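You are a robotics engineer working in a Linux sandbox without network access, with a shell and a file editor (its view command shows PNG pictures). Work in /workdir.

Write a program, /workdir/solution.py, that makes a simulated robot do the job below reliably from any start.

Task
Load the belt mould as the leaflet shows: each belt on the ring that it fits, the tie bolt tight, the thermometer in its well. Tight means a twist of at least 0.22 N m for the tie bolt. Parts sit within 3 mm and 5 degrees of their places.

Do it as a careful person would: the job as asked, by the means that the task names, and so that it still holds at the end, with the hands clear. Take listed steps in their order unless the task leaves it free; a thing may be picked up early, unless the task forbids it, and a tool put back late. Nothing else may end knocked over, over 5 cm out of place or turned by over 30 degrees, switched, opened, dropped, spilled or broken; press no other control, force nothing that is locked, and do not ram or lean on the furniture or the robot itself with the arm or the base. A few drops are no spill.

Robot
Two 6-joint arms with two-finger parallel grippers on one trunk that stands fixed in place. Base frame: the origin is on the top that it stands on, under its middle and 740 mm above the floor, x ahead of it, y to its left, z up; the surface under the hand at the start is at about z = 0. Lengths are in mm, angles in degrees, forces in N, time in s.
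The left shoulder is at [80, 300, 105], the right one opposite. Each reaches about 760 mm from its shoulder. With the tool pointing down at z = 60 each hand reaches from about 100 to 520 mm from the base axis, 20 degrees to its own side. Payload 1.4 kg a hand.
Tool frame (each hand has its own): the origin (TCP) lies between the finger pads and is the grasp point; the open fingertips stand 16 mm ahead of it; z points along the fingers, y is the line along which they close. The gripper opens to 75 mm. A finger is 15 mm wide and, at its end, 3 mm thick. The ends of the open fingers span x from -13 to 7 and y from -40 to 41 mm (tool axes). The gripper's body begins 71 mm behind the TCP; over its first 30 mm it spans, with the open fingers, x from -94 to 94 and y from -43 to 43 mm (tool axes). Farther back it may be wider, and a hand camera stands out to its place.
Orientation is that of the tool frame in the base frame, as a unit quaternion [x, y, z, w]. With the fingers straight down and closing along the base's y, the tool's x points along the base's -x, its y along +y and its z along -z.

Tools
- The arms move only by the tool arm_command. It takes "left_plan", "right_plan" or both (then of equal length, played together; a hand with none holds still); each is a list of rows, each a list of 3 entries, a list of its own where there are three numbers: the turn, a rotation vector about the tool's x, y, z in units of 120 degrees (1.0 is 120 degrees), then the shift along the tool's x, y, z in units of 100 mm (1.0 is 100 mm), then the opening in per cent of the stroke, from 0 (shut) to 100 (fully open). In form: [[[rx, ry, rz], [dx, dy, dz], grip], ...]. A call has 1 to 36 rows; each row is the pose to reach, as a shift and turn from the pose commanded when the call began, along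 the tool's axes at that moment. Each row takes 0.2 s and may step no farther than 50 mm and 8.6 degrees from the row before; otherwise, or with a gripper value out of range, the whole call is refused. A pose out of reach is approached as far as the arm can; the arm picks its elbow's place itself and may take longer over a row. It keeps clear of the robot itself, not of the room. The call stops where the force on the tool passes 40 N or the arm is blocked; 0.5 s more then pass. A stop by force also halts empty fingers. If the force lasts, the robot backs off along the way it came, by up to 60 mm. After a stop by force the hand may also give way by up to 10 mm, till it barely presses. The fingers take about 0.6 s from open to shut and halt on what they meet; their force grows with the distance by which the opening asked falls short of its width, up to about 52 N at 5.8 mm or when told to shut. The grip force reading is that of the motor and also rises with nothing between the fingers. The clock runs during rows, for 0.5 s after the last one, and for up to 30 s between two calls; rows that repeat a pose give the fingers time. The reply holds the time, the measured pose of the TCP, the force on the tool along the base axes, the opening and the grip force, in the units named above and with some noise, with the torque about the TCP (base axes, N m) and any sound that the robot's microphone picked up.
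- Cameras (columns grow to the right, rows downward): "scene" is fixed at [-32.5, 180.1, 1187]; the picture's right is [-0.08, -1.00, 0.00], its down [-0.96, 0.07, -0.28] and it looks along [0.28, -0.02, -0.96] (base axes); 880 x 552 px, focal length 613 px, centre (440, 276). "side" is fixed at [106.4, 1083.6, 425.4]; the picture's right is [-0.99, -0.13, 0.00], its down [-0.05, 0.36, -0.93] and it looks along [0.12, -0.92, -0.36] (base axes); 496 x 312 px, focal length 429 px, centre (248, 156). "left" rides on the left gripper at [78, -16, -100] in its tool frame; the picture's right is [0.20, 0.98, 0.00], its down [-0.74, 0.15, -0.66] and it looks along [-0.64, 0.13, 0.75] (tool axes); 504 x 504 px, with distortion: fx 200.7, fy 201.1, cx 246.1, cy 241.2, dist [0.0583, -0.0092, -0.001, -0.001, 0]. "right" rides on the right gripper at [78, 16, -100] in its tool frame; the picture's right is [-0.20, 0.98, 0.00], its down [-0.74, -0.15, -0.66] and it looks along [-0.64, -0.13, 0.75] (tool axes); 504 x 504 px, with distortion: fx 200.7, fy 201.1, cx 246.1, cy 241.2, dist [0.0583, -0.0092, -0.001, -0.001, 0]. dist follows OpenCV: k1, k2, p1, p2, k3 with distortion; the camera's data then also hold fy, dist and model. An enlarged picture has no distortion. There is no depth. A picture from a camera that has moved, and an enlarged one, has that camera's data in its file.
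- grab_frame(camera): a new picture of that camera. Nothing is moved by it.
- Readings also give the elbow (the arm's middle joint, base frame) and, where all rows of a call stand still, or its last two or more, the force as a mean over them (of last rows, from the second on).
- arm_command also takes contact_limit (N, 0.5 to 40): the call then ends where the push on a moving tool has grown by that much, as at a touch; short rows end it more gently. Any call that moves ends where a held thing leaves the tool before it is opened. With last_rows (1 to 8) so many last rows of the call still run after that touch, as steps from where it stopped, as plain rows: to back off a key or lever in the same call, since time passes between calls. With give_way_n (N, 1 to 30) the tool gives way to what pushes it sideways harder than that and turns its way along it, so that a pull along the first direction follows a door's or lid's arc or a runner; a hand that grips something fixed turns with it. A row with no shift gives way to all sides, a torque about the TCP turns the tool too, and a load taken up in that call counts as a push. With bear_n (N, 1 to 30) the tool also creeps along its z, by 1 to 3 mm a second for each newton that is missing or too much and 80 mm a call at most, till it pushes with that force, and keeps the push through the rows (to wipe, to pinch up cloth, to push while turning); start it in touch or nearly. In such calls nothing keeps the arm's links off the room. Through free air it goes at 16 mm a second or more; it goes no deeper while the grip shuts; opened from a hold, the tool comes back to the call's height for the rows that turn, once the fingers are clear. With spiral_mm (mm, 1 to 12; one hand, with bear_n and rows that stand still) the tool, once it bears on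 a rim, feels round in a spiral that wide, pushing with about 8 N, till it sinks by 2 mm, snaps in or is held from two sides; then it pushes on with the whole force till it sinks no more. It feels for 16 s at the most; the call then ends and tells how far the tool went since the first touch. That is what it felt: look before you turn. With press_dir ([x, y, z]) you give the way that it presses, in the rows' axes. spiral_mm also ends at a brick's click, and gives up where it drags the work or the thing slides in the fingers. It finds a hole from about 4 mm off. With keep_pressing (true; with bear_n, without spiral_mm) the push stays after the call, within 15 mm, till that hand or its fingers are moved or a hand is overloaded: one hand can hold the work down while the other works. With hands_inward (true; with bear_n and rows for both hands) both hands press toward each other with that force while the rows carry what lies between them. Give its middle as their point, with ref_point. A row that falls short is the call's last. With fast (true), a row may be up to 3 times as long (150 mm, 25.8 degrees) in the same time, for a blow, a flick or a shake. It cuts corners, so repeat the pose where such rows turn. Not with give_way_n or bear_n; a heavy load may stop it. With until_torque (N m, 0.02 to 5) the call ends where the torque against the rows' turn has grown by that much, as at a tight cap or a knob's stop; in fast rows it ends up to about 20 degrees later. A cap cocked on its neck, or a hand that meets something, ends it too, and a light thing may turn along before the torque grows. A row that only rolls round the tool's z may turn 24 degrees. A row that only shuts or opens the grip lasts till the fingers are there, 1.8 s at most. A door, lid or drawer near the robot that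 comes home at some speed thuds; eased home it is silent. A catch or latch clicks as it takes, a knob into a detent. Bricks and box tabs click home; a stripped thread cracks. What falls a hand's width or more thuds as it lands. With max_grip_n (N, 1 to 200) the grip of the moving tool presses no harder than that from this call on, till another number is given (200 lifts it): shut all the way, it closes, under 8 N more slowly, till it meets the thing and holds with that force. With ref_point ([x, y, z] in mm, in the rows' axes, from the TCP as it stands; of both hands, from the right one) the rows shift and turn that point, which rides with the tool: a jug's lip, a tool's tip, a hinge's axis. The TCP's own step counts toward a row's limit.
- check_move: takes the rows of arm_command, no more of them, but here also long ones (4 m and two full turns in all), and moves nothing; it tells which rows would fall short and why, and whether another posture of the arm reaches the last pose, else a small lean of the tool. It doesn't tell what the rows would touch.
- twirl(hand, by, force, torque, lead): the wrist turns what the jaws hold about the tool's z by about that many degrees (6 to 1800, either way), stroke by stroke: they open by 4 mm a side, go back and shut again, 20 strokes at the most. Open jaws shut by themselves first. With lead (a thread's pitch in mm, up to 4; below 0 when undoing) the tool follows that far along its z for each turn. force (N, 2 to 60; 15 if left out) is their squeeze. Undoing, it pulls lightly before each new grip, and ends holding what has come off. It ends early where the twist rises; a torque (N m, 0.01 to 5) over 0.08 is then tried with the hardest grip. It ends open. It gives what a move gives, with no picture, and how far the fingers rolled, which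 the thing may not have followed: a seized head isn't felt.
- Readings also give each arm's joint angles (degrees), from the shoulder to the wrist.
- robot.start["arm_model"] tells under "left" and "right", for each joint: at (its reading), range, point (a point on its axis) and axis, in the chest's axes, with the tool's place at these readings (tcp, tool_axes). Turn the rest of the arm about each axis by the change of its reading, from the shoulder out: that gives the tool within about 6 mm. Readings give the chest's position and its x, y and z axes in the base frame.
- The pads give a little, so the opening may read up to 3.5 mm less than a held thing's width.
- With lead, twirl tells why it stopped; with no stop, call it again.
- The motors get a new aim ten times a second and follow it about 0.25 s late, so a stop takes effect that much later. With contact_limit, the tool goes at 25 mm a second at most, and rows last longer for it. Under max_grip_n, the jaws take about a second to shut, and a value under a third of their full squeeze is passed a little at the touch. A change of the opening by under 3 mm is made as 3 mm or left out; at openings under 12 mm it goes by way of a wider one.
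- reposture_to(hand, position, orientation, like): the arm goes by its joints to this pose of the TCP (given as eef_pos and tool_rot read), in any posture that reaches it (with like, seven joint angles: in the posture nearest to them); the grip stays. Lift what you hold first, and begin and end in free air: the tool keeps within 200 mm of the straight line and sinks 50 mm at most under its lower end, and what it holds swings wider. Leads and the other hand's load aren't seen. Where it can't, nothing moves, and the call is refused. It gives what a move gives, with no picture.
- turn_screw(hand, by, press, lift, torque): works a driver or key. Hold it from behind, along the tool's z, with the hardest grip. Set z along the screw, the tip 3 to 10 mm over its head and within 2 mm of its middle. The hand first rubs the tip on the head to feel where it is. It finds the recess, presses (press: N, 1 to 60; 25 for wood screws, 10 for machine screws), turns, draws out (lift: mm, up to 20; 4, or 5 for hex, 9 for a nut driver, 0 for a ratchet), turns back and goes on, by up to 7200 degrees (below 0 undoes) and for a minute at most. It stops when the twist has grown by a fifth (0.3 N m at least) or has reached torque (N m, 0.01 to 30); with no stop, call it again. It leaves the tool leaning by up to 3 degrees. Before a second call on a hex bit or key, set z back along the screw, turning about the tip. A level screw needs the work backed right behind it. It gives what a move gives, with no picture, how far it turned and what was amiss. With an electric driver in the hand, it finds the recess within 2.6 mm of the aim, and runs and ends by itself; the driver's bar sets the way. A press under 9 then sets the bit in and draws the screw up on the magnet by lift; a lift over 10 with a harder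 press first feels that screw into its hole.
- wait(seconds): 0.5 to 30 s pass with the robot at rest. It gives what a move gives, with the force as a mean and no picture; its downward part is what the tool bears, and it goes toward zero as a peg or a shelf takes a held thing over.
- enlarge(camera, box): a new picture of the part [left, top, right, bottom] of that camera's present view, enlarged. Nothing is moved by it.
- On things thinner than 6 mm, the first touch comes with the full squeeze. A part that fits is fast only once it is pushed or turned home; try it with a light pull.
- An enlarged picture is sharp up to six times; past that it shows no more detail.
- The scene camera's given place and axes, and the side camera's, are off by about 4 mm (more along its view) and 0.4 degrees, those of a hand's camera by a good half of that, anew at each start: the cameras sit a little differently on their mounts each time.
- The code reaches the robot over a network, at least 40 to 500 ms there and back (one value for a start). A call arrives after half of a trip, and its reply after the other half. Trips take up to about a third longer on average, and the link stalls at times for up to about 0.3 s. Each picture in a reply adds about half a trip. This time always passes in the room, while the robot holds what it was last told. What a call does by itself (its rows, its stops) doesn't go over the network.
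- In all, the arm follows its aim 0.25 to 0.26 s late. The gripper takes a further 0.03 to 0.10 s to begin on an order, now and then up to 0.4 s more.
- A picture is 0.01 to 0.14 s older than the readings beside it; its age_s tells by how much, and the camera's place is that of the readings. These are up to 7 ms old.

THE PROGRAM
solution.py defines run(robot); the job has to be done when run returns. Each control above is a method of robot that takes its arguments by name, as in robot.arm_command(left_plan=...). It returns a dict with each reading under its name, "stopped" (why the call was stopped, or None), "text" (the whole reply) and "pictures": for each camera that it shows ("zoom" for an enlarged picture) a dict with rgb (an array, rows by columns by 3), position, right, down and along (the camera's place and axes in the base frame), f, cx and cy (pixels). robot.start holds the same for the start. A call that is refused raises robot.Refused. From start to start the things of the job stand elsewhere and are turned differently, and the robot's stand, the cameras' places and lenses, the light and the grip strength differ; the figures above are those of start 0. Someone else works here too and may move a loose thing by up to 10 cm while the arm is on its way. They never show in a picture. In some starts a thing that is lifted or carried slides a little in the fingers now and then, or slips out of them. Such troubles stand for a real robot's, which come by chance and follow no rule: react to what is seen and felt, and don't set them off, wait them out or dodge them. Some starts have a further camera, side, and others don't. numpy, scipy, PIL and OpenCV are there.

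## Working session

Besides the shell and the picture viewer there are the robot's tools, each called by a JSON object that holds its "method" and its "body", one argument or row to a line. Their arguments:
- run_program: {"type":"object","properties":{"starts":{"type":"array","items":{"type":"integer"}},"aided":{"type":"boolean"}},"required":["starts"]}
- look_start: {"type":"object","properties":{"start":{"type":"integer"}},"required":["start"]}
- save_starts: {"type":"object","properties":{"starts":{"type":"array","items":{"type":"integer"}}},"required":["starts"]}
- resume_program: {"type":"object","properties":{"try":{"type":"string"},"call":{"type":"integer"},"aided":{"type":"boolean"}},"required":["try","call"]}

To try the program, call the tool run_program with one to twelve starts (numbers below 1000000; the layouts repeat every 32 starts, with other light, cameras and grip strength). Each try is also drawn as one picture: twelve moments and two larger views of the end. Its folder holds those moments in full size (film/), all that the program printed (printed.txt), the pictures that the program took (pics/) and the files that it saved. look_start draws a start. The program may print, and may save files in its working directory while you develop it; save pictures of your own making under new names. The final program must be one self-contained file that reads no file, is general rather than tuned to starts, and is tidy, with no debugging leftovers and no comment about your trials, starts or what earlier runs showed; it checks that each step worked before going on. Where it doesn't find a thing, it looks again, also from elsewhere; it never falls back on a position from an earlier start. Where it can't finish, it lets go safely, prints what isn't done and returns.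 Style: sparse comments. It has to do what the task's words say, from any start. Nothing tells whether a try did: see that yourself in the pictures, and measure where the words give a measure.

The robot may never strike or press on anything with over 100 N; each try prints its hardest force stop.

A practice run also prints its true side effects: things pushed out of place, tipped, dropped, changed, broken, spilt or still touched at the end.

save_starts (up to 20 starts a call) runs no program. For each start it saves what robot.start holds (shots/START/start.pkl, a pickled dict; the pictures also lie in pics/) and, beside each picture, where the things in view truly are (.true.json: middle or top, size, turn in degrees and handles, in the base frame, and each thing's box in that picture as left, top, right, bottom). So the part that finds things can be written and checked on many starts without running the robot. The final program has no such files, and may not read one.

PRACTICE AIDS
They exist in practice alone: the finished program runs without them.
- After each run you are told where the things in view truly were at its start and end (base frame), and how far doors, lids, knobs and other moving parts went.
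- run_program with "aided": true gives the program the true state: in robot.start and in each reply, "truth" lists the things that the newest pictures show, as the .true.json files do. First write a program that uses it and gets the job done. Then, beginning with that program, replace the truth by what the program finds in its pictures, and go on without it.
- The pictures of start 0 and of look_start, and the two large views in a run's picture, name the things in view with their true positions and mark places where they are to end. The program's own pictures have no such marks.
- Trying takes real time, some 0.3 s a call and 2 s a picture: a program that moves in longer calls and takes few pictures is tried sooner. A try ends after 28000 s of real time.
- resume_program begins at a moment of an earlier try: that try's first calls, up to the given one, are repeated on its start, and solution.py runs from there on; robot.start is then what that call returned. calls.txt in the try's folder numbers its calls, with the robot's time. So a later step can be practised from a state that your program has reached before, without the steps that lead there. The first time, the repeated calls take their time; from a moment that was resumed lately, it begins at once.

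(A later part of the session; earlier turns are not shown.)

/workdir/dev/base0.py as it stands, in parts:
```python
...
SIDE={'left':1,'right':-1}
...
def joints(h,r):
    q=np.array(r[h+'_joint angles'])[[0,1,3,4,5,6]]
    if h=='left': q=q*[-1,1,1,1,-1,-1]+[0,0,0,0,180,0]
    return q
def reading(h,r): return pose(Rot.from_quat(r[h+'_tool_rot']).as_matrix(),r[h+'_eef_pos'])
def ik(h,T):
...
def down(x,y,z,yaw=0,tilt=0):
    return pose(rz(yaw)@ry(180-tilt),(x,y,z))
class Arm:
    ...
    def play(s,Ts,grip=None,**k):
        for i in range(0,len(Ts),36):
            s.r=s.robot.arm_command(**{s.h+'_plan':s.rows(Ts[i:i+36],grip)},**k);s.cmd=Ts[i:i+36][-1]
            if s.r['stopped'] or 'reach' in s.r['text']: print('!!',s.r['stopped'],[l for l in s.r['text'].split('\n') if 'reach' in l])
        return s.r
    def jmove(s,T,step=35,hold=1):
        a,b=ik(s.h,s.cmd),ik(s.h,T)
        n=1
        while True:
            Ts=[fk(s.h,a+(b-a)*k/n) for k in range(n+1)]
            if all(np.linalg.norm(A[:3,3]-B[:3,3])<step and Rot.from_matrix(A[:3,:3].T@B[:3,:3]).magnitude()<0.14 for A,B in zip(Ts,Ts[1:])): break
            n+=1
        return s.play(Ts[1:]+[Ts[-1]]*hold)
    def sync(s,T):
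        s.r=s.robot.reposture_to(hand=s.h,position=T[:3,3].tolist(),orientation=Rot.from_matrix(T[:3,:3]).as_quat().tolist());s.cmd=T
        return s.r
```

```bash
cd /workdir; cat > dev/p10_geom.py <<'E'
"""Loads the belt mould: rings with their belts, cover, collar, tie bolt, thermometer."""
import cv2
import numpy as np
from scipy.optimize import least_squares
from scipy.spatial.transform import Rotation

UP = np.array([0.0, 0.0, 1.0])
inv = np.linalg.inv
norm = np.linalg.norm


# ---------------------------------------------------------------- geometry

def rx(a):
    c, s = np.cos(np.radians(a)), np.sin(np.radians(a))
    return np.array([[1, 0, 0], [0, c, -s], [0, s, c]])


def ry(a):
    c, s = np.cos(np.radians(a)), np.sin(np.radians(a))
    return np.array([[c, 0, s], [0, 1, 0], [-s, 0, c]])


def rz(a):
    c, s = np.cos(np.radians(a)), np.sin(np.radians(a))
    return np.array([[c, -s, 0], [s, c, 0], [0, 0, 1]])


def rot(vector):
    return Rotation.from_rotvec(vector, degrees=True).as_matrix()


def rotvec(R):
    return Rotation.from_matrix(R).as_rotvec(degrees=True)


def pose(R=np.eye(3), p=(0, 0, 0)):
    T = np.eye(4)
    T[:3, :3], T[:3, 3] = R, p
    return T


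def shift(x=0.0, y=0.0, z=0.0):
    return pose(p=(x, y, z))


def apply(T, points):
    return np.asarray(points) @ T[:3, :3].T + T[:3, 3]


def about(R, point):
    return pose(R, point - R @ point)


def unit(v):
    v = np.asarray(v, float)
    return v / np.maximum(norm(v, axis=-1, keepdims=True), 1e-12)


def angle(a, b):
    return np.degrees(np.arccos(np.clip(unit(a) @ unit(b), -1, 1)))


def bearing(v):
    return np.degrees(np.arctan2(v[1], v[0]))


def wrap(a):
    return (a + 180) % 360 - 180


def swing(a, b):
    """The least rotation that takes direction a to direction b."""
    axis = np.cross(a, b)
    if norm(axis) < 1e-9:
        axis = np.cross(a, [0.6, 0.8, 0.01])
    return rot(unit(axis) * angle(a, b))


def blend(A, B, t):
    R = A[:3, :3] @ rot(rotvec(A[:3, :3].T @ B[:3, :3]) * t)
    return pose(R, A[:3, 3] + (B[:3, 3] - A[:3, 3]) * t)


def gap(A, B):
    return norm(A[:3, 3] - B[:3, 3]), norm(rotvec(A[:3, :3].T @ B[:3, :3]))

E
cat > dev/p20_shapes.py <<'E'

# ---------------------------------------------------------------- shapes

class Solid:
    """A rigid shape that knows its visible edges and what it hides."""

    def hides(self, points, eye):
        ray = unit(eye - points)
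        along = ((self.centre - points) * ray).sum(1)
        half = self.bound ** 2 - norm(points + along[:, None] * ray - self.centre, axis=1) ** 2
        half = np.sqrt(np.maximum(half, 0))
        near, far = np.maximum(along - half, 0.3), np.minimum(along + half, norm(eye - points, axis=1))
        hidden = np.zeros(len(points), bool)
        i = np.flatnonzero(far > near)
        t = near[i, None] + (far - near)[i, None] * np.linspace(0, 1, 48) ** 1.7
        hidden[i] = self.inside(points[i, None] + t[..., None] * ray[i, None]).any(1)
        return hidden


class Lathe(Solid):
    """A solid of revolution about z, from its outline of (radius, height)."""

    def __init__(self, outline, faint=()):
        self.outline = np.array(outline, float)
        self.faint = faint
        self.radius, self.top = self.outline.max(0)
        self.foot = self.outline[:, 1].min()
        self.centre = np.array([0, 0, (self.top + self.foot) / 2])
        self.bound = np.hypot(self.radius, (self.top - self.foot) / 2)
        size = ((self.top - self.foot) * 10 + 5, self.radius * 10 + 5)
        section = np.zeros(np.int32(size), np.uint8)
        cv2.fillPoly(section, [np.int32(np.round((self.outline - [0, self.foot]) * 10 + [0, 2]))], 1)
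        self.section = cv2.erode(section, np.ones((3, 3), np.uint8)) > 0

    def inside(self, p):
        r = np.clip(np.hypot(p[..., 0], p[..., 1]) * 10 + 0.5, 0, self.section.shape[1] - 1)
        z = np.clip((p[..., 2] - self.foot) * 10 + 2.5, 0, self.section.shape[0] - 1)
        return self.section[z.astype(int), r.astype(int)]

    def edges(self, eye, step):
        points, tangents = [], []
        facing = np.arctan2(eye[1], eye[0])
        for i, (r, z) in enumerate(self.outline):
            if r > 0 and i not in self.faint:
                a = facing + np.linspace(0, 2 * np.pi, max(12, int(2 * np.pi * r / step)), endpoint=False)
                points.append(np.c_[r * np.cos(a), r * np.sin(a), np.full(len(a), z)])
                tangents.append(np.c_[-np.sin(a), np.cos(a), 0 * a])
            r2, z2 = self.outline[(i + 1) % len(self.outline)]
            if r == r2 and z2 - z > 2 and 0 < r < np.hypot(eye[0], eye[1]):
                h = np.linspace(z, z2, max(2, int((z2 - z) / step)) + 2)[1:-1]
                for a in facing + np.arccos(r / np.hypot(eye[0], eye[1])) * np.array([1, -1]):
                    points.append(np.c_[np.full(len(h), r * np.cos(a)), np.full(len(h), r * np.sin(a)), h])
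                    tangents.append(np.tile(UP, (len(h), 1)))
        return np.vstack(points), np.vstack(tangents)


class Block(Solid):
    """A box that stands on z = 0, with a bevel round its top."""

    def __init__(self, length, width, height, bevel=0.0):
        self.half = np.array([length, width, height]) / 2
        self.bevel = bevel
        self.centre = np.array([0, 0, height / 2])
        self.bound = norm(self.half)

    def inside(self, p):
        d = self.half - np.abs(p - self.centre)
        return (d.min(-1) > 0.1) & (d[..., :2].min(-1) + d[..., 2] > self.bevel + 0.2)

    def edges(self, eye, step):
        points, tangents = [], []
        height, b = 2 * self.half[2], self.bevel
        signs = np.array([[1, 1], [-1, 1], [-1, -1], [1, -1], [1, 1]])
        for inset, z in {(b, height), (0, height - b), (0, b)}:
            corners = np.c_[signs * (self.half[:2] - inset), np.full(5, z)]
            for a, c in zip(corners, corners[1:]):
                t = np.linspace(0.04, 0.96, max(3, int(norm(c - a) / step / 2)))[:, None]
                points.append(a + t * (c - a))
                tangents.append(np.tile(unit(c - a), (len(t), 1)))
        return np.vstack(points), np.vstack(tangents)


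class Body:
    """Solids fixed to one another."""

    def __init__(self, *members):
        self.members = [m if isinstance(m, tuple) else (m, np.eye(4)) for m in members]

    def hides(self, points, eye):
        hidden = np.zeros(len(points), bool)
        for solid, T in self.members:
            hidden |= solid.hides(apply(inv(T), points), apply(inv(T), eye))
        return hidden

    def edges(self, eye, step):
        points, tangents = [], []
        for solid, T in self.members:
            p, t = solid.edges(apply(inv(T), eye), step)
            points.append(apply(T, p))
            tangents.append(t @ T[:3, :3].T)
        return np.vstack(points), np.vstack(tangents)

E
cat > dev/p30_view.py <<'E'

# ---------------------------------------------------------------- pictures

def sample(image, px):
    flat = px.reshape(-1, 2).astype(np.float32)
    padded = np.resize(flat, (-(-len(flat) // 1024), 1024, 2))
    values = cv2.remap(image, padded, None, cv2.INTER_LINEAR)
    return values.reshape(-1, *image.shape[2:])[:len(flat)].reshape(*px.shape[:-1], *image.shape[2:])


class View:
    """A picture with its camera's pose T and its edges."""

    def __init__(self, picture, T=None):
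        self.rgb = np.ascontiguousarray(picture['rgb'])
        self.size = np.array(self.rgb.shape[1::-1])
        axes = np.array([picture['right'], picture['down'], picture['along']]).T
        self.told = pose(rot(rotvec(axes)), picture['position'])
        self.T = self.told if T is None else T
        self.f = np.array([picture['f'], picture.get('fy', picture['f'])])
        self.c = np.array([picture['cx'], picture['cy']]) - 0.5
        self.dist = picture.get('dist')
        self.blind = None
        self.lab = cv2.cvtColor(self.rgb.astype(np.float32) / 255, cv2.COLOR_RGB2Lab)
        smooth = np.dstack([cv2.GaussianBlur(self.lab[..., i], (0, 0), s) * w
                            for i, (s, w) in enumerate([(0.9, 1), (1.1, 0.7), (1.1, 0.7)])])
        self.gx = cv2.Scharr(smooth, -1, 1, 0) / 32
        self.gy = cv2.Scharr(smooth, -1, 0, 1) / 32
        a, b = (self.gx ** 2 - self.gy ** 2).sum(2), 2 * (self.gx * self.gy).sum(2)
        power = np.hypot(a, b) + 1e-9
        strength = np.sqrt(power)
        self.floor = float(np.clip(2.5 * np.median(strength), 0.45, 1.3))
        theta = np.arctan2(b, a) / 2
        x, y = np.meshgrid(*[np.arange(n, dtype=np.float32) for n in self.size])
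        ahead = cv2.remap(strength, x + np.cos(theta), y + np.sin(theta), cv2.INTER_LINEAR)
        behind = cv2.remap(strength, x - np.cos(theta), y - np.sin(theta), cv2.INTER_LINEAR)
        weight = np.clip(strength / self.floor - 1, 0, 1) * (strength >= ahead) * (strength > behind)
        self.ridges = np.dstack([weight * a / power, weight * b / power]).astype(np.float32)
        self.blurred = {}

    @property
    def eye(self):
        return self.T[:3, 3]

    def project(self, points):
        return project(self, apply(inv(self.T), points))

    def rays(self, px):
        xy = (np.asarray(px, float) - self.c) / self.f
        if self.dist is not None:
            flat = cv2.undistortPoints(xy.reshape(-1, 1, 2), np.eye(3), np.array(self.dist, float))
            xy = flat.reshape(xy.shape)
        return np.concatenate([xy, np.ones_like(xy[..., :1])], -1) @ self.T[:3, :3].T

    def ground(self, px, z=0.0):
        ray = self.rays(px)
        return self.eye + ray * ((z - self.eye[2]) / ray[..., 2:])

    def scale(self, point):
        """Pixels per mm at a point."""
        return self.f[0] / max(apply(inv(self.T), point)[2], 20.0)

    def shows(self, px, margin=3):
        seen = ((px > margin) & (px < self.size - 1 - margin)).all(-1)
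        if self.blind is not None:
            seen &= sample(self.blind, px) < 0.1
        return seen

    def oriented(self, sigma):
        if sigma not in self.blurred:
            self.blurred[sigma] = cv2.GaussianBlur(self.ridges, (0, 0), sigma) * np.float32(2.5 * sigma)
        return self.blurred[sigma]

    def edge_offsets(self, px, normals, reach):
        """How far along each normal the nearest clear edge lies (nan where there is none)."""
        steps = np.arange(-np.ceil(reach) - 1, np.ceil(reach) + 1.1, 0.5)
        at = px[:, None] + steps[:, None] * normals[:, None]
        gx, gy = sample(self.gx, at), sample(self.gy, at)
        nx, ny = normals[:, 0, None, None], normals[:, 1, None, None]
        across, lengthwise = norm(gx * nx + gy * ny, axis=2), norm(gy * nx - gx * ny, axis=2)
        left, mid, right = across[:, :-4], across[:, 2:-2], across[:, 4:]
        peak = (mid >= across[:, 1:-3]) & (mid > across[:, 3:-1]) & (mid > self.floor)
        peak &= lengthwise[:, 2:-2] < 0.6 * mid
        merit = peak * np.minimum(mid / self.floor, 4) ** 0.5 * np.exp(-(steps[2:-2] / reach) ** 2 * 2)
        best = np.arange(len(px)), merit.argmax(1)
        bend = np.minimum(left[best] - 2 * mid[best] + right[best], -1e-6)
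        fine = np.clip(0.5 * (left[best] - right[best]) / bend, -0.5, 0.5)
        return np.where(merit[best] > 0, steps[2:-2][best[1]] + fine, np.nan)


def project(lens, p):
    xy = p[..., :2] / np.maximum(p[..., 2:], 1.0)
    if lens.dist is not None:
        k1, k2, p1, p2, k3 = lens.dist
        xy = np.clip(xy, -2, 2)
        x, y, r2 = xy[..., 0], xy[..., 1], np.minimum((xy ** 2).sum(-1), 4.0)
        k = 1 + r2 * (k1 + r2 * (k2 + r2 * k3))
        xy = np.stack([x * k + 2 * p1 * x * y + p2 * (r2 + 2 * x * x),
                       y * k + 2 * p2 * x * y + p1 * (r2 + 2 * y * y)], -1)
    return xy * lens.f + lens.c


class Contour:
    """The visible edges of a shape at pose T in one view, as points in the base frame."""

    def __init__(self, view, shape, T, screens=(), spacing=5.0, most=700, margin=3):
        self.view = view
        eye = apply(inv(T), view.eye)
        p, t = shape.edges(eye, max(spacing / view.scale(T[:3, 3]), 0.6))
        keep = np.linspace(0, len(p) - 1, min(len(p), 2 * most)).astype(int)
        keep = keep[~shape.hides(p[keep], eye)]
        self.whole = max(len(keep), 1)
        p, t = apply(T, p[keep]), t[keep] @ T[:3, :3].T
        px = view.project(p)
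        keep = view.shows(px, margin) if len(p) else np.zeros(0, bool)
        for screen, S in screens:
            keep &= ~screen.hides(apply(inv(S), p), apply(inv(S), view.eye))
        self.points, self.px = p[keep], px[keep]
        along = unit(view.project(self.points + 0.1 * t[keep]) - self.px)
        self.normals = np.c_[-along[:, 1], along[:, 0]]
        self.double = np.c_[self.normals[:, 0] ** 2 - self.normals[:, 1] ** 2,
                            2 * self.normals[:, 0] * self.normals[:, 1]].astype(np.float32)
        self.share = len(self.points) / self.whole

    def scores(self, px, sigma, every=1):
        """How well the picture's edges match, for many placings px of these points."""
        match = (sample(self.view.oriented(sigma), px) * self.double[::every]).sum(-1)
        return np.clip(match, -0.3, 1.0).mean(-1)

    def support(self, reach=1.3):
        if not len(self.px):
            return 0.0
        return float(np.mean(np.abs(self.view.edge_offsets(self.px, self.normals, reach + 1)) < reach))


def freedom(shifts, turns=(0, 0, 0), axes=np.eye(3)):
    """Rows of likely motions (mm, degrees) along and about the given axes."""
    rows = [np.r_[axes[:, i] * s, 0, 0, 0] for i, s in enumerate(shifts) if s]
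    rows += [np.r_[0, 0, 0, axes[:, i] * s] for i, s in enumerate(turns) if s]
    return np.array(rows)


def moved(points, motions, pivot):
    R = Rotation.from_rotvec(motions[:, 3:], degrees=True).as_matrix()
    return (points - pivot) @ R.transpose(0, 2, 1) + pivot + motions[:, None, :3]


def displaced(T, motion, pivot):
    return shift(*motion[:3]) @ about(rot(motion[3:]), pivot) @ T


class Fit:
    """A shape's pose found from the edges in one or more views."""

    def __init__(self, views, shape, T, free, screens=(), pivot=None, search=True):
        self.views, self.shape, self.free, self.screens = views, shape, free, screens
        self.pivot = T[:3, 3].copy() if pivot is None else pivot
        self.start = self.T = T
        self.support = self.share = 0.0
        self.sigma = np.ones(len(free))
        seeds = self.search() if search else [np.zeros(len(free))]
        for x in seeds:
            found = self.refine(x)
            if found and found[0] * found[1] ** 0.3 > self.support * self.share ** 0.3:
                self.support, self.share, self.x, self.sigma = found
                self.T = self.at(self.x)

    def at(self, x):
        return displaced(self.start, x @ self.free, self.pivot)

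    def contours(self, x, **options):
        found = [Contour(v, self.shape, self.at(x), self.screens, **options) for v in self.views]
        return [c for c in found if len(c.px) >= 8]

    def placed(self, contour, x, xs, every=1):
        rest = apply(self.start @ inv(self.at(x)), contour.points[::every])
        return contour.view.project(moved(rest, xs @ self.free, self.pivot))

    def search(self):
        """Particles over the free motions, on ever sharper edges; gives a few distinct poses."""
        n = len(self.free)
        x = np.zeros(n)
        contours = self.contours(x, most=250)
        if not contours:
            return []
        slopes = []
        for c in contours:
            px = self.placed(c, x, np.vstack([x, 0.01 * np.eye(n)]))
            slopes.append(((px[1:] - px[0]) * c.normals).sum(-1).T * 100)
        slopes = np.vstack(slopes)
        stiffness = slopes.T @ slopes / len(slopes)
        widest = np.sqrt(np.linalg.eigvalsh(stiffness)[-1])
        blurs = [s for s in (12.0, 8.0, 5.0, 3.0) if s < widest / 2.5] + [2.0, 1.3]
        random = np.random.default_rng(0)
        xs = random.normal(size=(4000, n))
        xs[0] = 0
        for level, blur in enumerate(blurs):
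            jitter = np.linalg.cholesky(inv(stiffness / blur ** 2 + 4 * np.eye(n)))
            if level:
                x = xs[0]
                contours = self.contours(x, most=250) or contours
            for _ in range(3):
                every = 2 if len(xs) > 2000 else 1
                merit = sum(c.scores(self.placed(c, x, xs, every), blur, every) for c in contours)
                merit = merit / len(contours) - 0.006 * (xs ** 2).sum(1)
                elite = self.distinct(xs[np.argsort(-merit)[:300]], stiffness, 0.8 * blur, 24)
                children = np.repeat(elite, 24, 0)
                xs = np.vstack([elite, children + random.normal(size=children.shape) @ jitter.T * 0.7])
        return self.distinct(elite, stiffness, 2.0, 3)

    @staticmethod
    def distinct(xs, stiffness, apart, most):
        kept = []
        while len(xs) and len(kept) < most:
            kept.append(xs[0])
            d = xs - xs[0]
            xs = xs[((d @ stiffness) * d).sum(1) > apart ** 2]
        return np.array(kept)

    def refine(self, x):
        n = len(x)
        for reach in (3.5, 2.5, 2.0, 1.5):
            contours = self.contours(x)
            if not contours:
                return None
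            J, offsets = [], []
            for c in contours:
                px = self.placed(c, x, x + np.vstack([np.zeros(n), 0.01 * np.eye(n)]))
                J.append(((px[1:] - px[0]) * c.normals).sum(-1).T * 100)
                offsets.append(c.view.edge_offsets(c.px, c.normals, reach))
            J, offsets = np.vstack(J), np.concatenate(offsets)
            J, offsets = J[~np.isnan(offsets)], offsets[~np.isnan(offsets)]
            step = np.zeros(n)
            for _ in range(4):
                weight = 1 / (1 + ((offsets - J @ step) / (0.35 * reach)) ** 2) ** 2 * 0.3
                H = (J.T * weight) @ J + np.eye(n)
                step = np.linalg.solve(H, (J.T * weight) @ offsets - x)
            x = x + step
        contours = self.contours(x)
        if not contours:
            return None
        support = np.average([c.support() for c in contours], weights=[len(c.px) for c in contours])
        return support, max(c.share for c in contours), x, np.sqrt(np.diag(inv(H)))

E
cat > dev/dv.py <<'E'
import json,pickle,glob,sys,time,os
from PIL import Image
for f in sorted(glob.glob('/workdir/dev/p[0-9][0-9]_*.py')): exec(compile(open(f).read(),f,'exec'))
np.set_printoptions(precision=2,suppress=True,linewidth=170)
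def loadpic(f):
    d=json.load(open(f[:-4]+'.json'));d['rgb']=np.array(Image.open(f).convert('RGB'));return d
def truth(s):
    T={}
    for f in glob.glob(f'/workdir/shots/{s%32}/pics/*.true.json')+glob.glob(f'/workdir/shots/{s%32+32}/pics/*.true.json'):
        for x in json.load(open(f))['things']:
            n=x['name'];d=int(x['size'][0])
            k=f'ring{d}' if n.endswith('ring') else f'belt{d}' if n.endswith('belt') else n.split()[-1]
            T[k]=x
    return T
def draw(view,items,z=1,screens=()):
    im=cv2.resize(view.rgb,None,fx=z,fy=z,interpolation=cv2.INTER_CUBIC)
    for sh,T in items:
        c=Contour(view,sh,T,screens)
        if not len(c.px): continue
        o=view.edge_offsets(c.px,c.normals,2.3)
        for p,k in zip(c.px,o):
            cv2.circle(im,tuple(np.int32(((p+.5)*z-.5)*16)),10,(0,255,0) if abs(k)<1.3 else (255,0,0),-1,cv2.LINE_AA,4)
    return im
def tile(ims,cols,out='/workdir/m.png',w=None):
    if w: ims=[cv2.resize(i,(w,int(w*i.shape[0]/i.shape[1])),interpolation=cv2.INTER_AREA) for i in ims]
    h=max(i.shape[0] for i in ims);w=max(i.shape[1] for i in ims)
    W=np.zeros((h*((len(ims)+cols-1)//cols),w*cols,3),np.uint8)
    for k,i in enumerate(ims): W[k//cols*h:k//cols*h+i.shape[0],k%cols*w:k%cols*w+i.shape[1]]=i
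    Image.fromarray(W).save(out)
E
cat > dev/t2.py <<'E'
exec(open('dev/dv.py').read())
def ring(D): 
    r=D/2
    return Lathe([(4.5,0),(r,0),(r,8),(r-4,8),(r-4,20.5),(r-5.5,22),(9,22),(9,24.5),(7.5,26),(6,26),(4.5,24.5)])
def belt(D): return Lathe([(D/2-3.4,0),(D/2,0),(D/2,12),(D/2-3.4,12)])
cover=Lathe([(4.5,0),(19,0),(19,14),(18,15),(9,15),(9,17.5),(7.5,19),(6,19),(4.5,17.5)])
collar=Lathe([(4.5,0),(14,0),(14,16),(6.5,16),(4.5,14)])
th=Lathe([(0,0),(19,0),(19,10),(17.5,11.5),(2,11.5),(2,68),(0,68)])
tr=truth(0);ims=[]
for n,k,sh in [(1,'ring48',ring(48)),(2,'ring54',ring(54)),(3,'cover',cover),(6,'belt36',belt(36)),(8,'collar',collar),(9,'thermometer',th),(10,'ring42',ring(42))]:
    v=View(loadpic(f'runs/004_start0/pics/{n:03d}_zoom.png'))
    t=time.time();T=shift(*tr[k]['centre'][:2],0)
    f=Fit([v],sh,T,freedom((10,10,8),(2.5,2.5,0)))
    print(k,f.support,f.share,f.T[:3,3]-T[:3,3],rotvec(f.T[:3,:3]),f.sigma,time.time()-t,v.floor)
    ims.append(draw(v,[(sh,f.T)]))
tile(ims[:6],3)
E
python3 dev/t2.py
```

```text
ring48 0.7057591623036649 1.0 [ 4.91 -6.65 -5.12] [-1.06 -1.77  0.  ] [0.   0.01 0.02 0.07 0.06] 0.387462854385376 0.6145293712615967
ring54 0.5823095823095823 1.0 [15.1  -0.65  1.37] [-1.82 -2.93  0.  ] [0.01 0.02 0.03 0.09 0.08] 0.35251760482788086 0.6248515248298645
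cover 0.5588235294117647 1.0 [8.21 1.51 1.74] [-1.11 -1.35  0.  ] [0.08 0.01 0.11 0.18 0.2 ] 0.331592321395874 0.6741588115692139
belt36 0.9532163742690059 0.7370689655172413 [  7.71  -3.99 -14.12] [-2.73 -1.46  0.  ] [0.   0.02 0.04 0.06 0.07] 0.19996094703674316 0.6820290088653564
collar 0.7788018433179723 1.0 [ 10.5   -7.74 -13.55] [-2.55 -1.4   0.  ] [0.06 0.08 0.09 0.12 0.12] 0.16729068756103516 0.6999585032463074
thermometer 0.7642857142857142 1.0 [  2.43 -11.04   7.95] [-2.58 -1.31  0.  ] [0.11 0.05 0.1  0.1  0.15] 0.21017837524414062 0.7870796322822571
ring42 0.6192660550458715 1.0 [ 1.34 -1.47 -4.42] [1.9  0.64 0.  ] [0.09 0.18 0.16 0.19 0.17] 0.23395800590515137 0.6775428056716919
```

View /workdir/m.png

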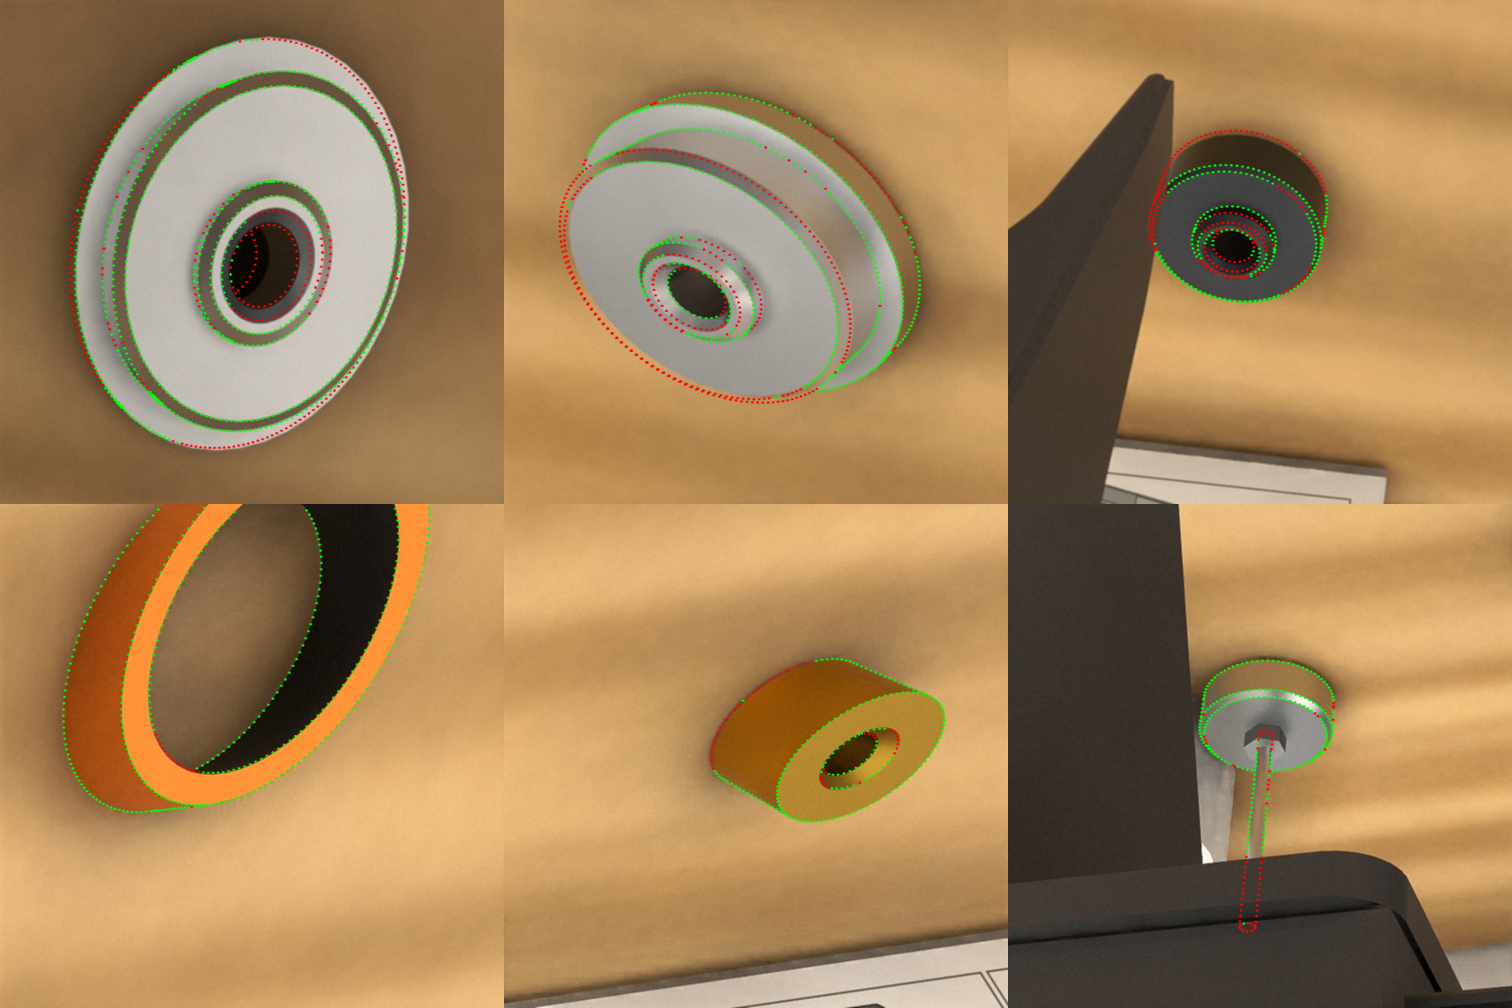

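```bash
cd /workdir; cat > dev/t3.py <<'E'
exec(open('dev/dv.py').read())
def ring(D): 
    r=D/2
    return Lathe([(4.5,0),(r,0),(r,8),(r-4,8),(r-4,20.5),(r-5.5,22),(9,22),(9,24.5),(7.5,26),(6,26),(4.5,24.5)],faint=(0,3,4,6,8,9))
def belt(D): return Lathe([(D/2-3.4,0),(D/2,0),(D/2,12),(D/2-3.4,12)])
cover=Lathe([(4.5,0),(19,0),(19,14),(18,15),(9,15),(9,17.5),(7.5,19),(6,19),(4.5,17.5)],faint=(0,2,4,6,7))
collar=Lathe([(4.5,0),(14,0),(14,16),(6.5,16),(4.5,14)])
well=Lathe([(2.5,0),(9,0),(9,32),(2.5,32)])
base=Block(180,120,16,1.5)
for s in map(int,sys.argv[1:]):
    tr=truth(s);mem=[]
    for k,x in tr.items():
        T=pose(rz(x['yaw']),(*x['centre'][:2],0))
        sh=ring(x['size'][0]) if k[:4]=='ring' else belt(x['size'][0]) if k[:4]=='belt' else dict(cover=cover,collar=collar,base=base).get(k)
        if sh: mem.append((sh,T))
    class World(Body):
        def hides(s,p,e): return np.zeros(len(p),bool)
        def edges(s,eye,step):
            P=[];D=[]
            for so,T in s.members:
                if norm(T[:3,3]-eye)>420: continue
                e=apply(inv(T),eye);p,t=so.edges(e,2.5);k=~so.hides(p,e);P.append(apply(T,p[k]));D.append(t[k]@T[:3,:3].T)
            return np.vstack(P),np.vstack(D)
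    W=World(*mem)
    log=pickle.load(open(f'runs/005_start{s}/log.pkl','rb'));out=[];ims=[]
    for h,T,r,p in log:
        v=View(p)
        m=np.zeros((504,504),np.uint8);cv2.fillPoly(m,[np.int32([[60,300],[185,195],[185,330],[290,330],[300,195],[420,290],[380,504],[100,504]])],1);v.blind=m.astype(np.float32)
        tcp=np.array(r[h+'_eef_pos'])
        f=Fit([v],W,np.eye(4),freedom((4,4,4),(2.5,2.5,2.5)),pivot=tcp)
        if f.support==0: continue
        f2=Fit([v],W,f.T,freedom((5,5,5),(2,2,2)),pivot=tcp);f=f2 if f2.support>f.support else f
        E=inv(f.T)
        print(h,np.array(r[h+'_joint angles'])[[0,1,3,4,5,6]],'%.2f %.2f'%(f.support,f.share),apply(E,tcp)-tcp,rotvec(E[:3,:3]),f.sigma.max().round(2))
        out.append((h,T,r,v.told,E@v.told,f.support,f.share,f.sigma));ims.append(draw(v,[(W,f.T)]))
    pickle.dump(out,open(f'dev/cal{s}.pkl','wb'))
tile(ims[::10],3)
E
python3 dev/t3.py 0 > /tmp/o0 & python3 dev/t3.py 32 2 >/tmp/o2; wait; cat /tmp/o0 | awk 'NR%2==0'; awk 'NR%6==0' /tmp/o2
```

```text
left [ 64.2  21.2  70.   80.4  85.6 -28.6] 0.85 0.32 [ 8.15 10.06 -7.  ] [ 3.2  -1.26 -2.59] 0.21
left [ 52.2  -0.3  92.2  79.8  83.5 -36.9] 0.82 0.56 [ 4.92  7.34 -4.31] [ 3.47 -0.62 -2.63] 0.17
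left [45.7 -2.2 91.4 80.9 90.1  2.4] 0.82 0.65 [ 0.48  6.26 -3.61] [ 3.76  0.14 -2.99] 0.2
left [  8.3   8.7  89.   73.7 107.4  62.2] 0.76 0.26 [-4.83  0.87 -0.7 ] [ 0.05  3.3  -2.79] 0.41
left [ 26.6   6.   84.1  81.1  71.2 -65.6] 0.80 0.49 [ 3.21  4.19 -4.12] [ 2.07  0.26 -3.04] 0.18
left [ 62.  -11.8 102.4  81.  118.1  73.5] 0.78 0.71 [-0.4   9.19 -5.87] [ 4.67  0.21 -2.53] 0.1
left [45.5 18.7 76.5 79.1 99.  57. ] 0.83 0.67 [ 0.08  7.77 -3.77] [ 3.68  1.05 -2.64] 0.12
left [ 12.6   4.1  93.6  82.2  90.8 -27.7] 0.81 0.66 [-0.76  3.38  0.22] [ 1.4   1.38 -3.03] 0.14
left [ 36.3  -5.5  99.3  78.1  85.9 -20.3] 0.80 0.67 [ 0.92  6.65 -2.23] [ 3.2   0.42 -2.65] 0.14
left [11.8 16.2 77.8 82.3 99.4 64. ] 0.86 0.44 [-5.82  1.37 -0.53] [ 1.24  2.35 -2.7 ] 0.17
left [-14.5  -3.1 102.   78.9  60.7 -86.1] 0.81 0.74 [ 0.73 -0.64 -2.61] [ 0.51  0.29 -2.65] 0.11
left [34.7 16.2 77.9 76.6 91.8 14.4] 0.77 0.54 [-0.19  7.58 -2.32] [ 3.05  1.23 -2.72] 0.15
left [ 10.2 -12.3 109.3  56.7  76.9 -24.6] 0.74 0.45 [-3.25  3.02 -4.9 ] [ 2.88  0.65 -2.41] 0.16
right [ 13.1  15.7  73.2  83.7  84.9 -31.7] 0.89 0.78 [-2.22 -2.59  0.29] [1.34 2.14 1.32] 0.27
right [ 23.9   7.9  91.2  62.6  66.7 -49.9] 0.84 0.61 [-3.69 -4.22 -1.71] [0.3  1.33 1.91] 0.2
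right [ 56.6  21.8  71.1  71.8 102.9  37.2] 0.75 0.61 [-4.88 -6.68 -7.42] [-2.48  2.27  1.89] 0.12
right [  1.8  -1.9  91.   83.5  83.4 -43.1] 0.84 1.00 [-1.61  0.76  1.05] [2.14 1.61 1.62] 0.78
right [ 65.4   2.9  87.7  74.6 102.3  38.3] 0.83 0.96 [ -1.8  -10.76  -5.62] [-2.47  2.62  1.98] 0.14
right [ 15.1   6.   91.   78.7  80.9 -70.1] 0.76 0.70 [-3.26 -1.15 -0.5 ] [1.37 1.54 1.33] 0.33
right [ 63.6 -11.  110.1  51.4  92.9   4.7] 0.85 0.88 [-2.43 -9.66 -7.92] [-3.12  1.32  1.86] 0.26
right [ 56.9  -9.3 103.2  67.8  97.5  20.7] 0.81 0.94 [-3.51 -8.28 -3.94] [-2.39  2.24  1.74] 0.28
right [ 51.7  16.9  79.7  79.5 119.2  82. ] 0.87 0.28 [-5.23 -6.66 -6.29] [-1.73  2.79  1.14] 0.18
right [ 60.7 -11.6 104.   67.6  84.4 -14.1] 0.80 0.86 [-3.21 -7.52 -3.44] [-2.6   1.67  1.48] 0.3
right [-9.6 -0.4 96.9 83.4 89.7 55.3] 0.89 0.27 [-1.56  1.31  0.64] [2.37 0.   2.65] 0.94
right [ 59.2  11.8  83.7  84.4  90.5 -74.2] 0.82 0.63 [ 0.53 -9.46 -5.41] [-1.1   2.28  1.03] 0.14
right [ 74.6  -9.4 106.6  79.4 120.   83.7] 0.76 0.49 [-4.95 -6.81 -8.12] [-3.88  1.86  0.95] 0.4
right [57.9  6.5 90.4 83.1 90.6  6. ] 0.83 0.71 [-2.11 -6.55 -0.57] [-1.84  2.29  0.85] 0.4
left [45.9 -2.3 91.7 80.7 90.1  2.5] 0.83 0.63 [ 6.4   1.64 -6.48] [ 3.41  0.41 -3.14] 0.19
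left [ 62.  -11.5 102.2  81.2 118.2  73.7] 0.80 0.68 [ 7.7  11.26 -4.92] [ 4.34  0.4  -2.71] 0.13
left [ 36.6  -5.3  99.2  77.6  86.  -20.4] 0.83 0.65 [ 5.97  1.39 -5.39] [ 3.    0.72 -2.81] 0.11
left [34.6 16.  77.8 76.8 91.8 14.4] 0.81 0.52 [ 5.62  5.32 -5.35] [ 2.83  0.86 -2.86] 0.17
right [ 24.    7.7  91.5  62.5  66.6 -49.9] 0.85 0.61 [-2.93 -4.03 -1.6 ] [0.2  1.57 2.21] 0.2
right [ 65.3   3.6  87.1  74.9 102.3  38.4] 0.85 0.96 [ -2.39 -10.65  -6.41] [-2.56  2.61  2.23] 0.14
right [ 57.1  -9.5 103.6  67.7  97.8  20.8] 0.81 0.95 [-5.5  -6.78 -3.93] [-2.87  2.04  1.76] 0.32
right [-9.9 -0.2 96.3 83.9 89.7 54.8] 0.89 0.27 [-1.67  1.42  0.71] [2.44 0.28 2.87] 0.94
right [57.9  6.7 90.  83.  90.4  6.2] 0.82 0.72 [-3.23 -5.44 -0.81] [-2.07  2.14  1.01] 0.4
left [45.9 -2.4 91.9 80.7 90.2  2.3] 0.87 0.72 [ 1.45  3.66 -6.88] [2.86 0.54 2.43] 0.16
left [ 62.2 -11.8 102.6  80.9 118.7  73.6] 0.76 0.56 [ 6.27  6.87 -7.54] [ 1.89 -0.99  2.3 ] 0.2
left [ 36.2  -5.7  99.1  77.9  86.2 -20.6] 0.84 0.72 [ 0.22  3.95 -5.73] [2.92 0.92 2.76] 0.18
left [34.9 16.1 78.4 76.2 92.1 14.5] 0.89 0.53 [ 0.37  4.36 -7.05] [2.49 0.17 2.68] 0.18
right [ 24.2   7.7  91.6  62.5  66.7 -49.7] 0.87 0.45 [ 0.76  1.36 -5.07] [-2.15 -3.59  4.88] 0.16
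right [ 65.4   3.7  86.9  74.8 102.3  38.5] 0.92 0.49 [ 1.86 -0.41 -8.78] [-4.03 -2.41  5.22] 0.14
right [ 57.2 -10.  104.1  67.6  97.4  20.5] 0.87 0.68 [ 3.08 -0.9  -5.6 ] [-3.87 -2.18  4.98] 0.09
right [-10.   -0.6  96.6  83.7  89.8  55.1] 0.96 0.32 [-4.58  1.26 -2.45] [-0.31  0.36  6.01] 0.48
right [58.   6.6 90.2 82.8 90.3  5.8] 0.90 0.74 [ 4.91 -0.37 -6.06] [-2.17 -1.54  5.55] 0.11
```

```bash
cd /workdir; cat > dev/t4.py <<'E'
exec(open('dev/dv.py').read())
B={};exec(open('dev/base0.py').read(),B)
frames,ik0,reading=B['frames'],B['ik'],B['reading']
AX=[2,1,1,1,2,0];SG=[1,1,1,1,-1,1]
def torques(h,q):
    F=frames(h,q);M=[0,1.47,0.98,0.47,0.40,0.7]
    C=[(0,0,0),(0,0,132),(122,0,54),(54,0,5),(35,0,0),(70,0,0)]
    t=[]
    for j in range(6):
        a=F[j][:3,AX[j]]*SG[j]
        t.append(sum(np.cross(apply(F[k],C[k])-F[j][:3,3],[0,0,-9.81*M[k]])@a for k in range(j,6))/1000)
    return np.array(t)
def model(h,q,tq,sg,x,M):
    dq=x['off']+x['comp']*tq+x['lash']*np.tanh(tq/0.05)+x['gain']*(q-[0,10,90,75,90,0])/100+x['dir']*sg
    F=frames(h,q+dq)[-1]
    return about(rot(x['base'][3:]),np.array([60,300*B['SIDE'][h],0]))@shift(*x['base'][:3])@F@M@pose(rot(x['cam'][3:]),x['cam'][:3])
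for s in (0,32,2):
  D=pickle.load(open(f'dev/cal{s}.pkl','rb'))
  for h in ('left','right'):
    d=[o for o in D if o[0]==h and o[5]>0.7 and o[7].max()<0.35]
    Q=[ik0(h,reading(h,o[2])) for o in d];TQ=[torques(h,q) for q in Q];S=[np.clip((ik0(h,o[1])-q)/0.5,-1,1) for o,q in zip(d,Q)]
    M=inv(reading(h,d[0][2]))@d[0][3]
    print(s,h,len(d),M[:3,3])
    for use in (['off'],['off','cam'],['off','cam','comp'],['off','cam','gain'],['off','cam','base'],['off','cam','dir'],['off','cam','comp','gain','base','dir']):
        def un(v):
            x={k:np.zeros(6) for k in('off','comp','lash','gain','base','cam','dir')}
            for i,k in enumerate(use): x[k]=v[6*i:6*i+6]
            return x
        def res(v):
            x=un(v);r=[]
            for o,q,tq,sg in zip(d,Q,TQ,S):
                E=model(h,q,tq,sg,x,M)@inv(o[4]);p=apply(o[4],[0,0,170])
                r.append(np.r_[apply(E,p)-p,rotvec(E[:3,:3])*3])
            return np.r_[np.ravel(r),v*0.3]
        v=least_squares(res,np.zeros(6*len(use))).x
        r=res(v)[:6*len(d)].reshape(-1,6)
        print('  ',use[-1],len(use),'rms',np.sqrt((r**2).mean(0))/[1,1,1,3,3,3],'' if len(use) in(1,3) else {k:un(v)[k] for k in use})
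E
python3 dev/t4.py | sed 's/array//g'
```

```text
0 left 25 [  77.95  -16.13 -101.3 ]
   off 1 rms [2.77 3.03 2.31 0.59 0.45 0.29] 
   cam 2 rms [2.01 2.79 2.35 0.58 0.35 0.29] {'off': ([-0.19,  1.2 , -0.98,  1.74, -1.16,  2.57]), 'cam': ([ 1.22, -2.24, -0.69,  0.22,  0.16,  0.53])}
   comp 3 rms [1.92 2.78 2.06 0.51 0.37 0.32] 
   gain 3 rms [1.06 1.43 2.06 0.5  0.35 0.49] 
   base 3 rms [0.89 1.07 0.51 0.24 0.29 0.24] 
   dir 3 rms [2.04 2.55 2.29 0.56 0.35 0.22] 
   dir 6 rms [0.79 0.85 0.43 0.24 0.28 0.19] {'off': ([ 0.01,  0.76,  0.24,  1.12, -0.26,  2.78]), 'cam': ([ 1.3 , -0.6 , -2.57,  0.1 , -0.  ,  0.43]), 'comp': ([ 0.  , -0.  ,  0.16,  0.63,  0.06, -0.  ]), 'gain': ([-0.48,  0.05, -0.27,  1.44, -0.47, -0.14]), 'base': ([10.49, -2.19, -1.44,  0.32, -1.55,  0.01]), 'dir': ([-0.2 , -0.07, -0.03, -0.04, -0.07, -0.12])}
0 right 20 [  77.99   16.84 -100.58]
   off 1 rms [1.7  1.73 2.15 0.58 0.39 0.29] 
   cam 2 rms [1.39 1.71 2.14 0.58 0.39 0.3 ] {'off': ([-0.81,  0.73, -0.61,  2.21, -1.7 , -2.21]), 'cam': ([-1.02, -1.96,  0.19,  0.09, -0.02, -0.31])}
   comp 3 rms [1.21 1.76 2.1  0.53 0.34 0.31] 
   gain 3 rms [1.33 1.35 2.09 0.56 0.39 0.26] 
   base 3 rms [0.94 1.05 0.79 0.31 0.3  0.23] 
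   dir 3 rms [1.28 1.54 2.09 0.55 0.37 0.26] 
   dir 6 rms [0.78 0.98 0.5  0.28 0.28 0.17] {'off': ([-0.21,  0.83,  0.74,  1.29, -2.61, -1.89]), 'cam': ([-0.92, -1.78, -0.47,  0.15,  0.11, -0.1 ]), 'comp': ([ 0.  ,  0.11, -0.12,  0.56,  0.14, -0.  ]), 'gain': ([-0.7 , -1.  ,  0.2 , -0.29, -0.4 , -0.32]), 'base': ([ 6.64, -4.05,  2.26, -0.29, -1.52, -0.21]), 'dir': ([-0.16, -0.07,  0.  ,  0.09,  0.02,  0.  ])}
32 left 26 [  77.88  -16.57 -101.34]
   off 1 rms [2.34 4.82 2.83 0.59 0.39 0.26] 
   cam 2 rms [2.26 2.8  2.57 0.55 0.4  0.25] {'off': ([-0.28,  1.15, -0.7 ,  1.52, -1.26,  2.78]), 'cam': ([0.96, 1.16, 6.04, 0.25, 0.18, 0.2 ])}
   comp 3 rms [2.07 2.81 2.1  0.51 0.46 0.29] 
   gain 3 rms [1.28 1.56 2.18 0.52 0.41 0.47] 
   base 3 rms [1.19 1.21 0.58 0.29 0.34 0.22] 
   dir 3 rms [2.   2.51 2.46 0.54 0.4  0.2 ] 
   dir 6 rms [1.   1.01 0.29 0.27 0.31 0.17] {'off': ([-0.03,  1.43, -1.72,  0.76, -0.37,  2.92]), 'cam': ([1.03, 2.61, 4.14, 0.18, 0.04, 0.1 ]), 'comp': ([-0.  , -0.15,  0.62,  0.52,  0.32, -0.  ]), 'gain': ([-0.22,  2.47, -0.25,  2.26,  0.32, -0.19]), 'base': ([10.74, -2.1 , -0.48,  0.4 , -1.38, -0.03]), 'dir': ([-0.25, -0.09, -0.05, -0.04, -0.11, -0.07])}
32 right 18 [  77.33   16.22 -100.58]
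   off 1 rms [1.56 1.77 2.07 0.51 0.33 0.3 ] 
   cam 2 rms [0.92 1.53 2.08 0.52 0.32 0.3 ] {'off': ([-0.76,  0.89, -1.55,  3.07, -1.44, -2.27]), 'cam': ([-1.11, -6.03,  2.05,  0.18,  0.28, -0.26])}
   comp 3 rms [0.91 1.54 1.87 0.46 0.3  0.3 ] 
   gain 3 rms [0.97 1.3  2.01 0.48 0.34 0.27] 
   base 3 rms [0.76 1.03 0.73 0.27 0.26 0.23] 
   dir 3 rms [0.87 1.22 1.96 0.5  0.3  0.25] 
   dir 6 rms [0.67 0.79 0.49 0.25 0.24 0.17] {'off': ([-0.23,  0.81, -0.07,  1.72, -2.52, -1.99]), 'cam': ([-0.99, -2.46, -0.57,  0.07,  0.27, -0.06]), 'comp': ([ 0.  ,  0.17, -0.07,  0.66,  0.13,  0.  ]), 'gain': ([-0.37, -1.73,  0.63,  0.99, -0.48, -0.01]), 'base': ([ 6.69, -4.49,  0.68, -0.21, -1.6 , -0.23]), 'dir': ([-0.28, -0.07, -0.  ,  0.02, -0.04, -0.1 ])}
2 left 25 [  78.18  -16.19 -101.2 ]
   off 1 rms [1.36 2.87 1.87 0.42 0.4  0.25] 
   cam 2 rms [1.37 2.41 1.86 0.41 0.4  0.25] {'off': ([-0.18,  1.05, -0.71,  1.59, -1.88, -1.96]), 'cam': ([-0.69, -3.06,  3.85,  0.04,  0.43, -0.29])}
   comp 3 rms [1.19 2.39 1.7  0.43 0.38 0.25] 
   gain 3 rms [1.02 1.48 1.71 0.41 0.39 0.34] 
   base 3 rms [0.68 0.98 0.68 0.22 0.34 0.18] 
   dir 3 rms [1.08 2.06 1.7  0.4  0.42 0.16] 
   dir 6 rms [0.56 0.74 0.54 0.23 0.31 0.1 ] {'off': ([-0.18,  0.66,  0.34,  0.71, -1.13, -2.14]), 'cam': ([-0.74, -2.23,  2.72, -0.1 ,  0.39, -0.4 ]), 'comp': ([ 0.  , -0.01,  0.11,  1.13,  0.15,  0.  ]), 'gain': ([-0.28,  0.16, -0.28,  1.97, -0.38,  0.01]), 'base': ([ 8.18,  1.14,  0.73,  0.47, -0.97, -0.18]), 'dir': ([-0.22, -0.06,  0.01, -0.  , -0.06, -0.06])}
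2 right 26 [  77.52   15.85 -100.61]
   off 1 rms [1.82 1.99 2.5  0.8  0.58 0.3 ] 
   cam 2 rms [1.87 1.75 2.37 0.7  0.51 0.28] {'off': ([ 1.02,  0.7 ,  0.53, -0.47,  1.65, -3.58]), 'cam': ([-1.04, -0.89, -0.7 , -0.32,  0.59, -1.53])}
   comp 3 rms [1.86 1.68 2.29 0.62 0.53 0.28] 
   gain 3 rms [1.67 1.29 2.29 0.64 0.52 0.3 ] 
   base 3 rms [1.32 1.06 0.68 0.36 0.41 0.18] 
   dir 3 rms [1.76 1.58 2.33 0.69 0.48 0.26] 
   dir 6 rms [1.15 0.79 0.67 0.32 0.4  0.16] {'off': ([ 0.15,  1.9 ,  0.63, -0.27,  0.88, -4.61]), 'cam': ([-1.85, -2.56, -0.02, -0.17,  0.7 , -0.67]), 'comp': ([ 0.  , -0.1 , -0.  ,  0.15,  0.37, -0.  ]), 'gain': ([-0.41, -0.13, -1.15, -0.87, -0.16, -0.21]), 'base': ([ 3.42,  3.22,  0.41, -0.26, -1.64,  0.16]), 'dir': ([-0.17, -0.09, -0.04, -0.02, -0.  ,  0.06])}
```

```bash
cd /workdir
cat > dev/e2.py <<'E'
def run(robot):
    log=[]
    tr={}
    for x in robot.start['truth']:
        n=x['name'];d=int(x['size'][0]);tr[f'ring{d}' if n.endswith('ring') else f'belt{d}' if n.endswith('belt') else n.split()[-1]]=x
    def zoom(cam,ref,P,rad,tag,r):
        R=np.array([ref['right'],ref['down'],ref['along']]);c=R@(np.array(P)-ref['position'])
        u=c[:2]/c[2];r2=u@u;k=1+(ref['dist'][0]*r2+ref['dist'][1]*r2*r2 if 'dist' in ref else 0)
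        u=u*k*ref['f']+[ref['cx'],ref['cy']];w=rad*ref['f']/c[2]*np.sqrt(1+r2);H,W=ref['rgb'].shape[:2]
        b=[int(max(0,u[0]-w)),int(max(0,u[1]-w)),int(min(W,u[0]+w)),int(min(H,u[1]+w))]
        try: p=robot.enlarge(camera=cam,box=b)['pictures']['zoom']
        except robot.Refused as e: print(tag,b,e);return
        log.append((tag,cam,{k:v for k,v in r.items() if k!='pictures'},p))
    A={h:Arm(robot,h,robot.start) for h in SIDE}
    for h in SIDE:
        a=A[h];a.sync(down(380,300*SIDE[h],140))
        for g in (100,66,33,0):
            r=a.play([a.cmd]*5,g)
            log.append((f'wide{g}',h,{k:v for k,v in r.items() if k!='pictures'},robot.grab_frame(camera=h)['pictures'][h]))
            log.append((f'fing{g}',h,{k:v for k,v in r.items() if k!='pictures'},robot.enlarge(camera=h,box=[170,160,330,320])['pictures']['zoom']))
        a.play([a.cmd]*4,100)
    a=A['left']
    for yaw,g in ((0,100),(90,100),(90,0),(-90,100)):
        a.play([a.cmd],g);r=a.jmove(down(250,520,120,yaw+8),hold=3) if yaw>=0 else a.jmove(down(330,330,120,yaw+8),hold=3)
        P=np.array(r['left_eef_pos'])
        zoom('side',robot.start['pictures']['side'],P+[0,0,110],170,f'hand{yaw}_{g}',r)
        zoom('side',robot.start['pictures']['side'],P+[0,0,20],55,f'tip{yaw}_{g}',r)
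    b=np.array(tr['base']['centre']);o=np.array(tr['holder']['centre']);bo=np.array(tr['bolt']['centre'])
    items=[(k,np.array(x['centre']),x['size'][0]/2+14) for k,x in tr.items() if k[:4] in('ring','belt','cove','coll')]
    items+=[('spigot',b*[1,1,0]+[0,0,18],28),('well',b*[1,1,0]+[0,-70,36],34),('base',b,110),('thermometer',np.array(tr['thermometer']['centre']),50),('bolt',bo,100),('holder',o,80)]
    d=np.array([np.cos(np.radians(tr['bolt']['yaw']-90)),np.sin(np.radians(tr['bolt']['yaw']-90)),0])
    last=None
    for k,P,rad in sorted(items,key=lambda i:i[1][1]<50):
        h='left' if P[1]>=50 else 'right';a=A[h]
        if last and last!=h: A[last].jmove(down(250,400*SIDE[last],150,30*SIDE[last],10))
        last=h
        az=np.degrees(np.arctan2(P[1]-300*SIDE[h],P[0]-60))
        for dy,back,z in ((-50,0,70),(50,-35,75)):
            yaw=az+dy;Q=P*[1,1,0]+rz(yaw)@[-back-10,0,0]+[0,0,z+(55 if rad>45 else 0)]
            T=down(*Q,yaw);H=down(*Q[:2],140,yaw,8)
            if any(ik(h,X) is None or abs(ik(h,X)[3])>88 or abs(ik(h,X)[5])>118 or ik(h,X)[2]>170 for X in(T,H)) or Q[0]>490: continue
            a.jmove(H,hold=0);r=a.jmove(T)
            ref=robot.grab_frame(camera=h)['pictures'][h];log.append(('w'+k,h,{k:v for k,v in r.items() if k!='pictures'},ref))
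            zoom(h,ref,P,rad,k,r);a.jmove(H,hold=0)
    pickle.dump(log,open('log.pkl','wb'))
E
cat dev/base0.py dev/e2.py > solution.py
```

```text
(no output)
```

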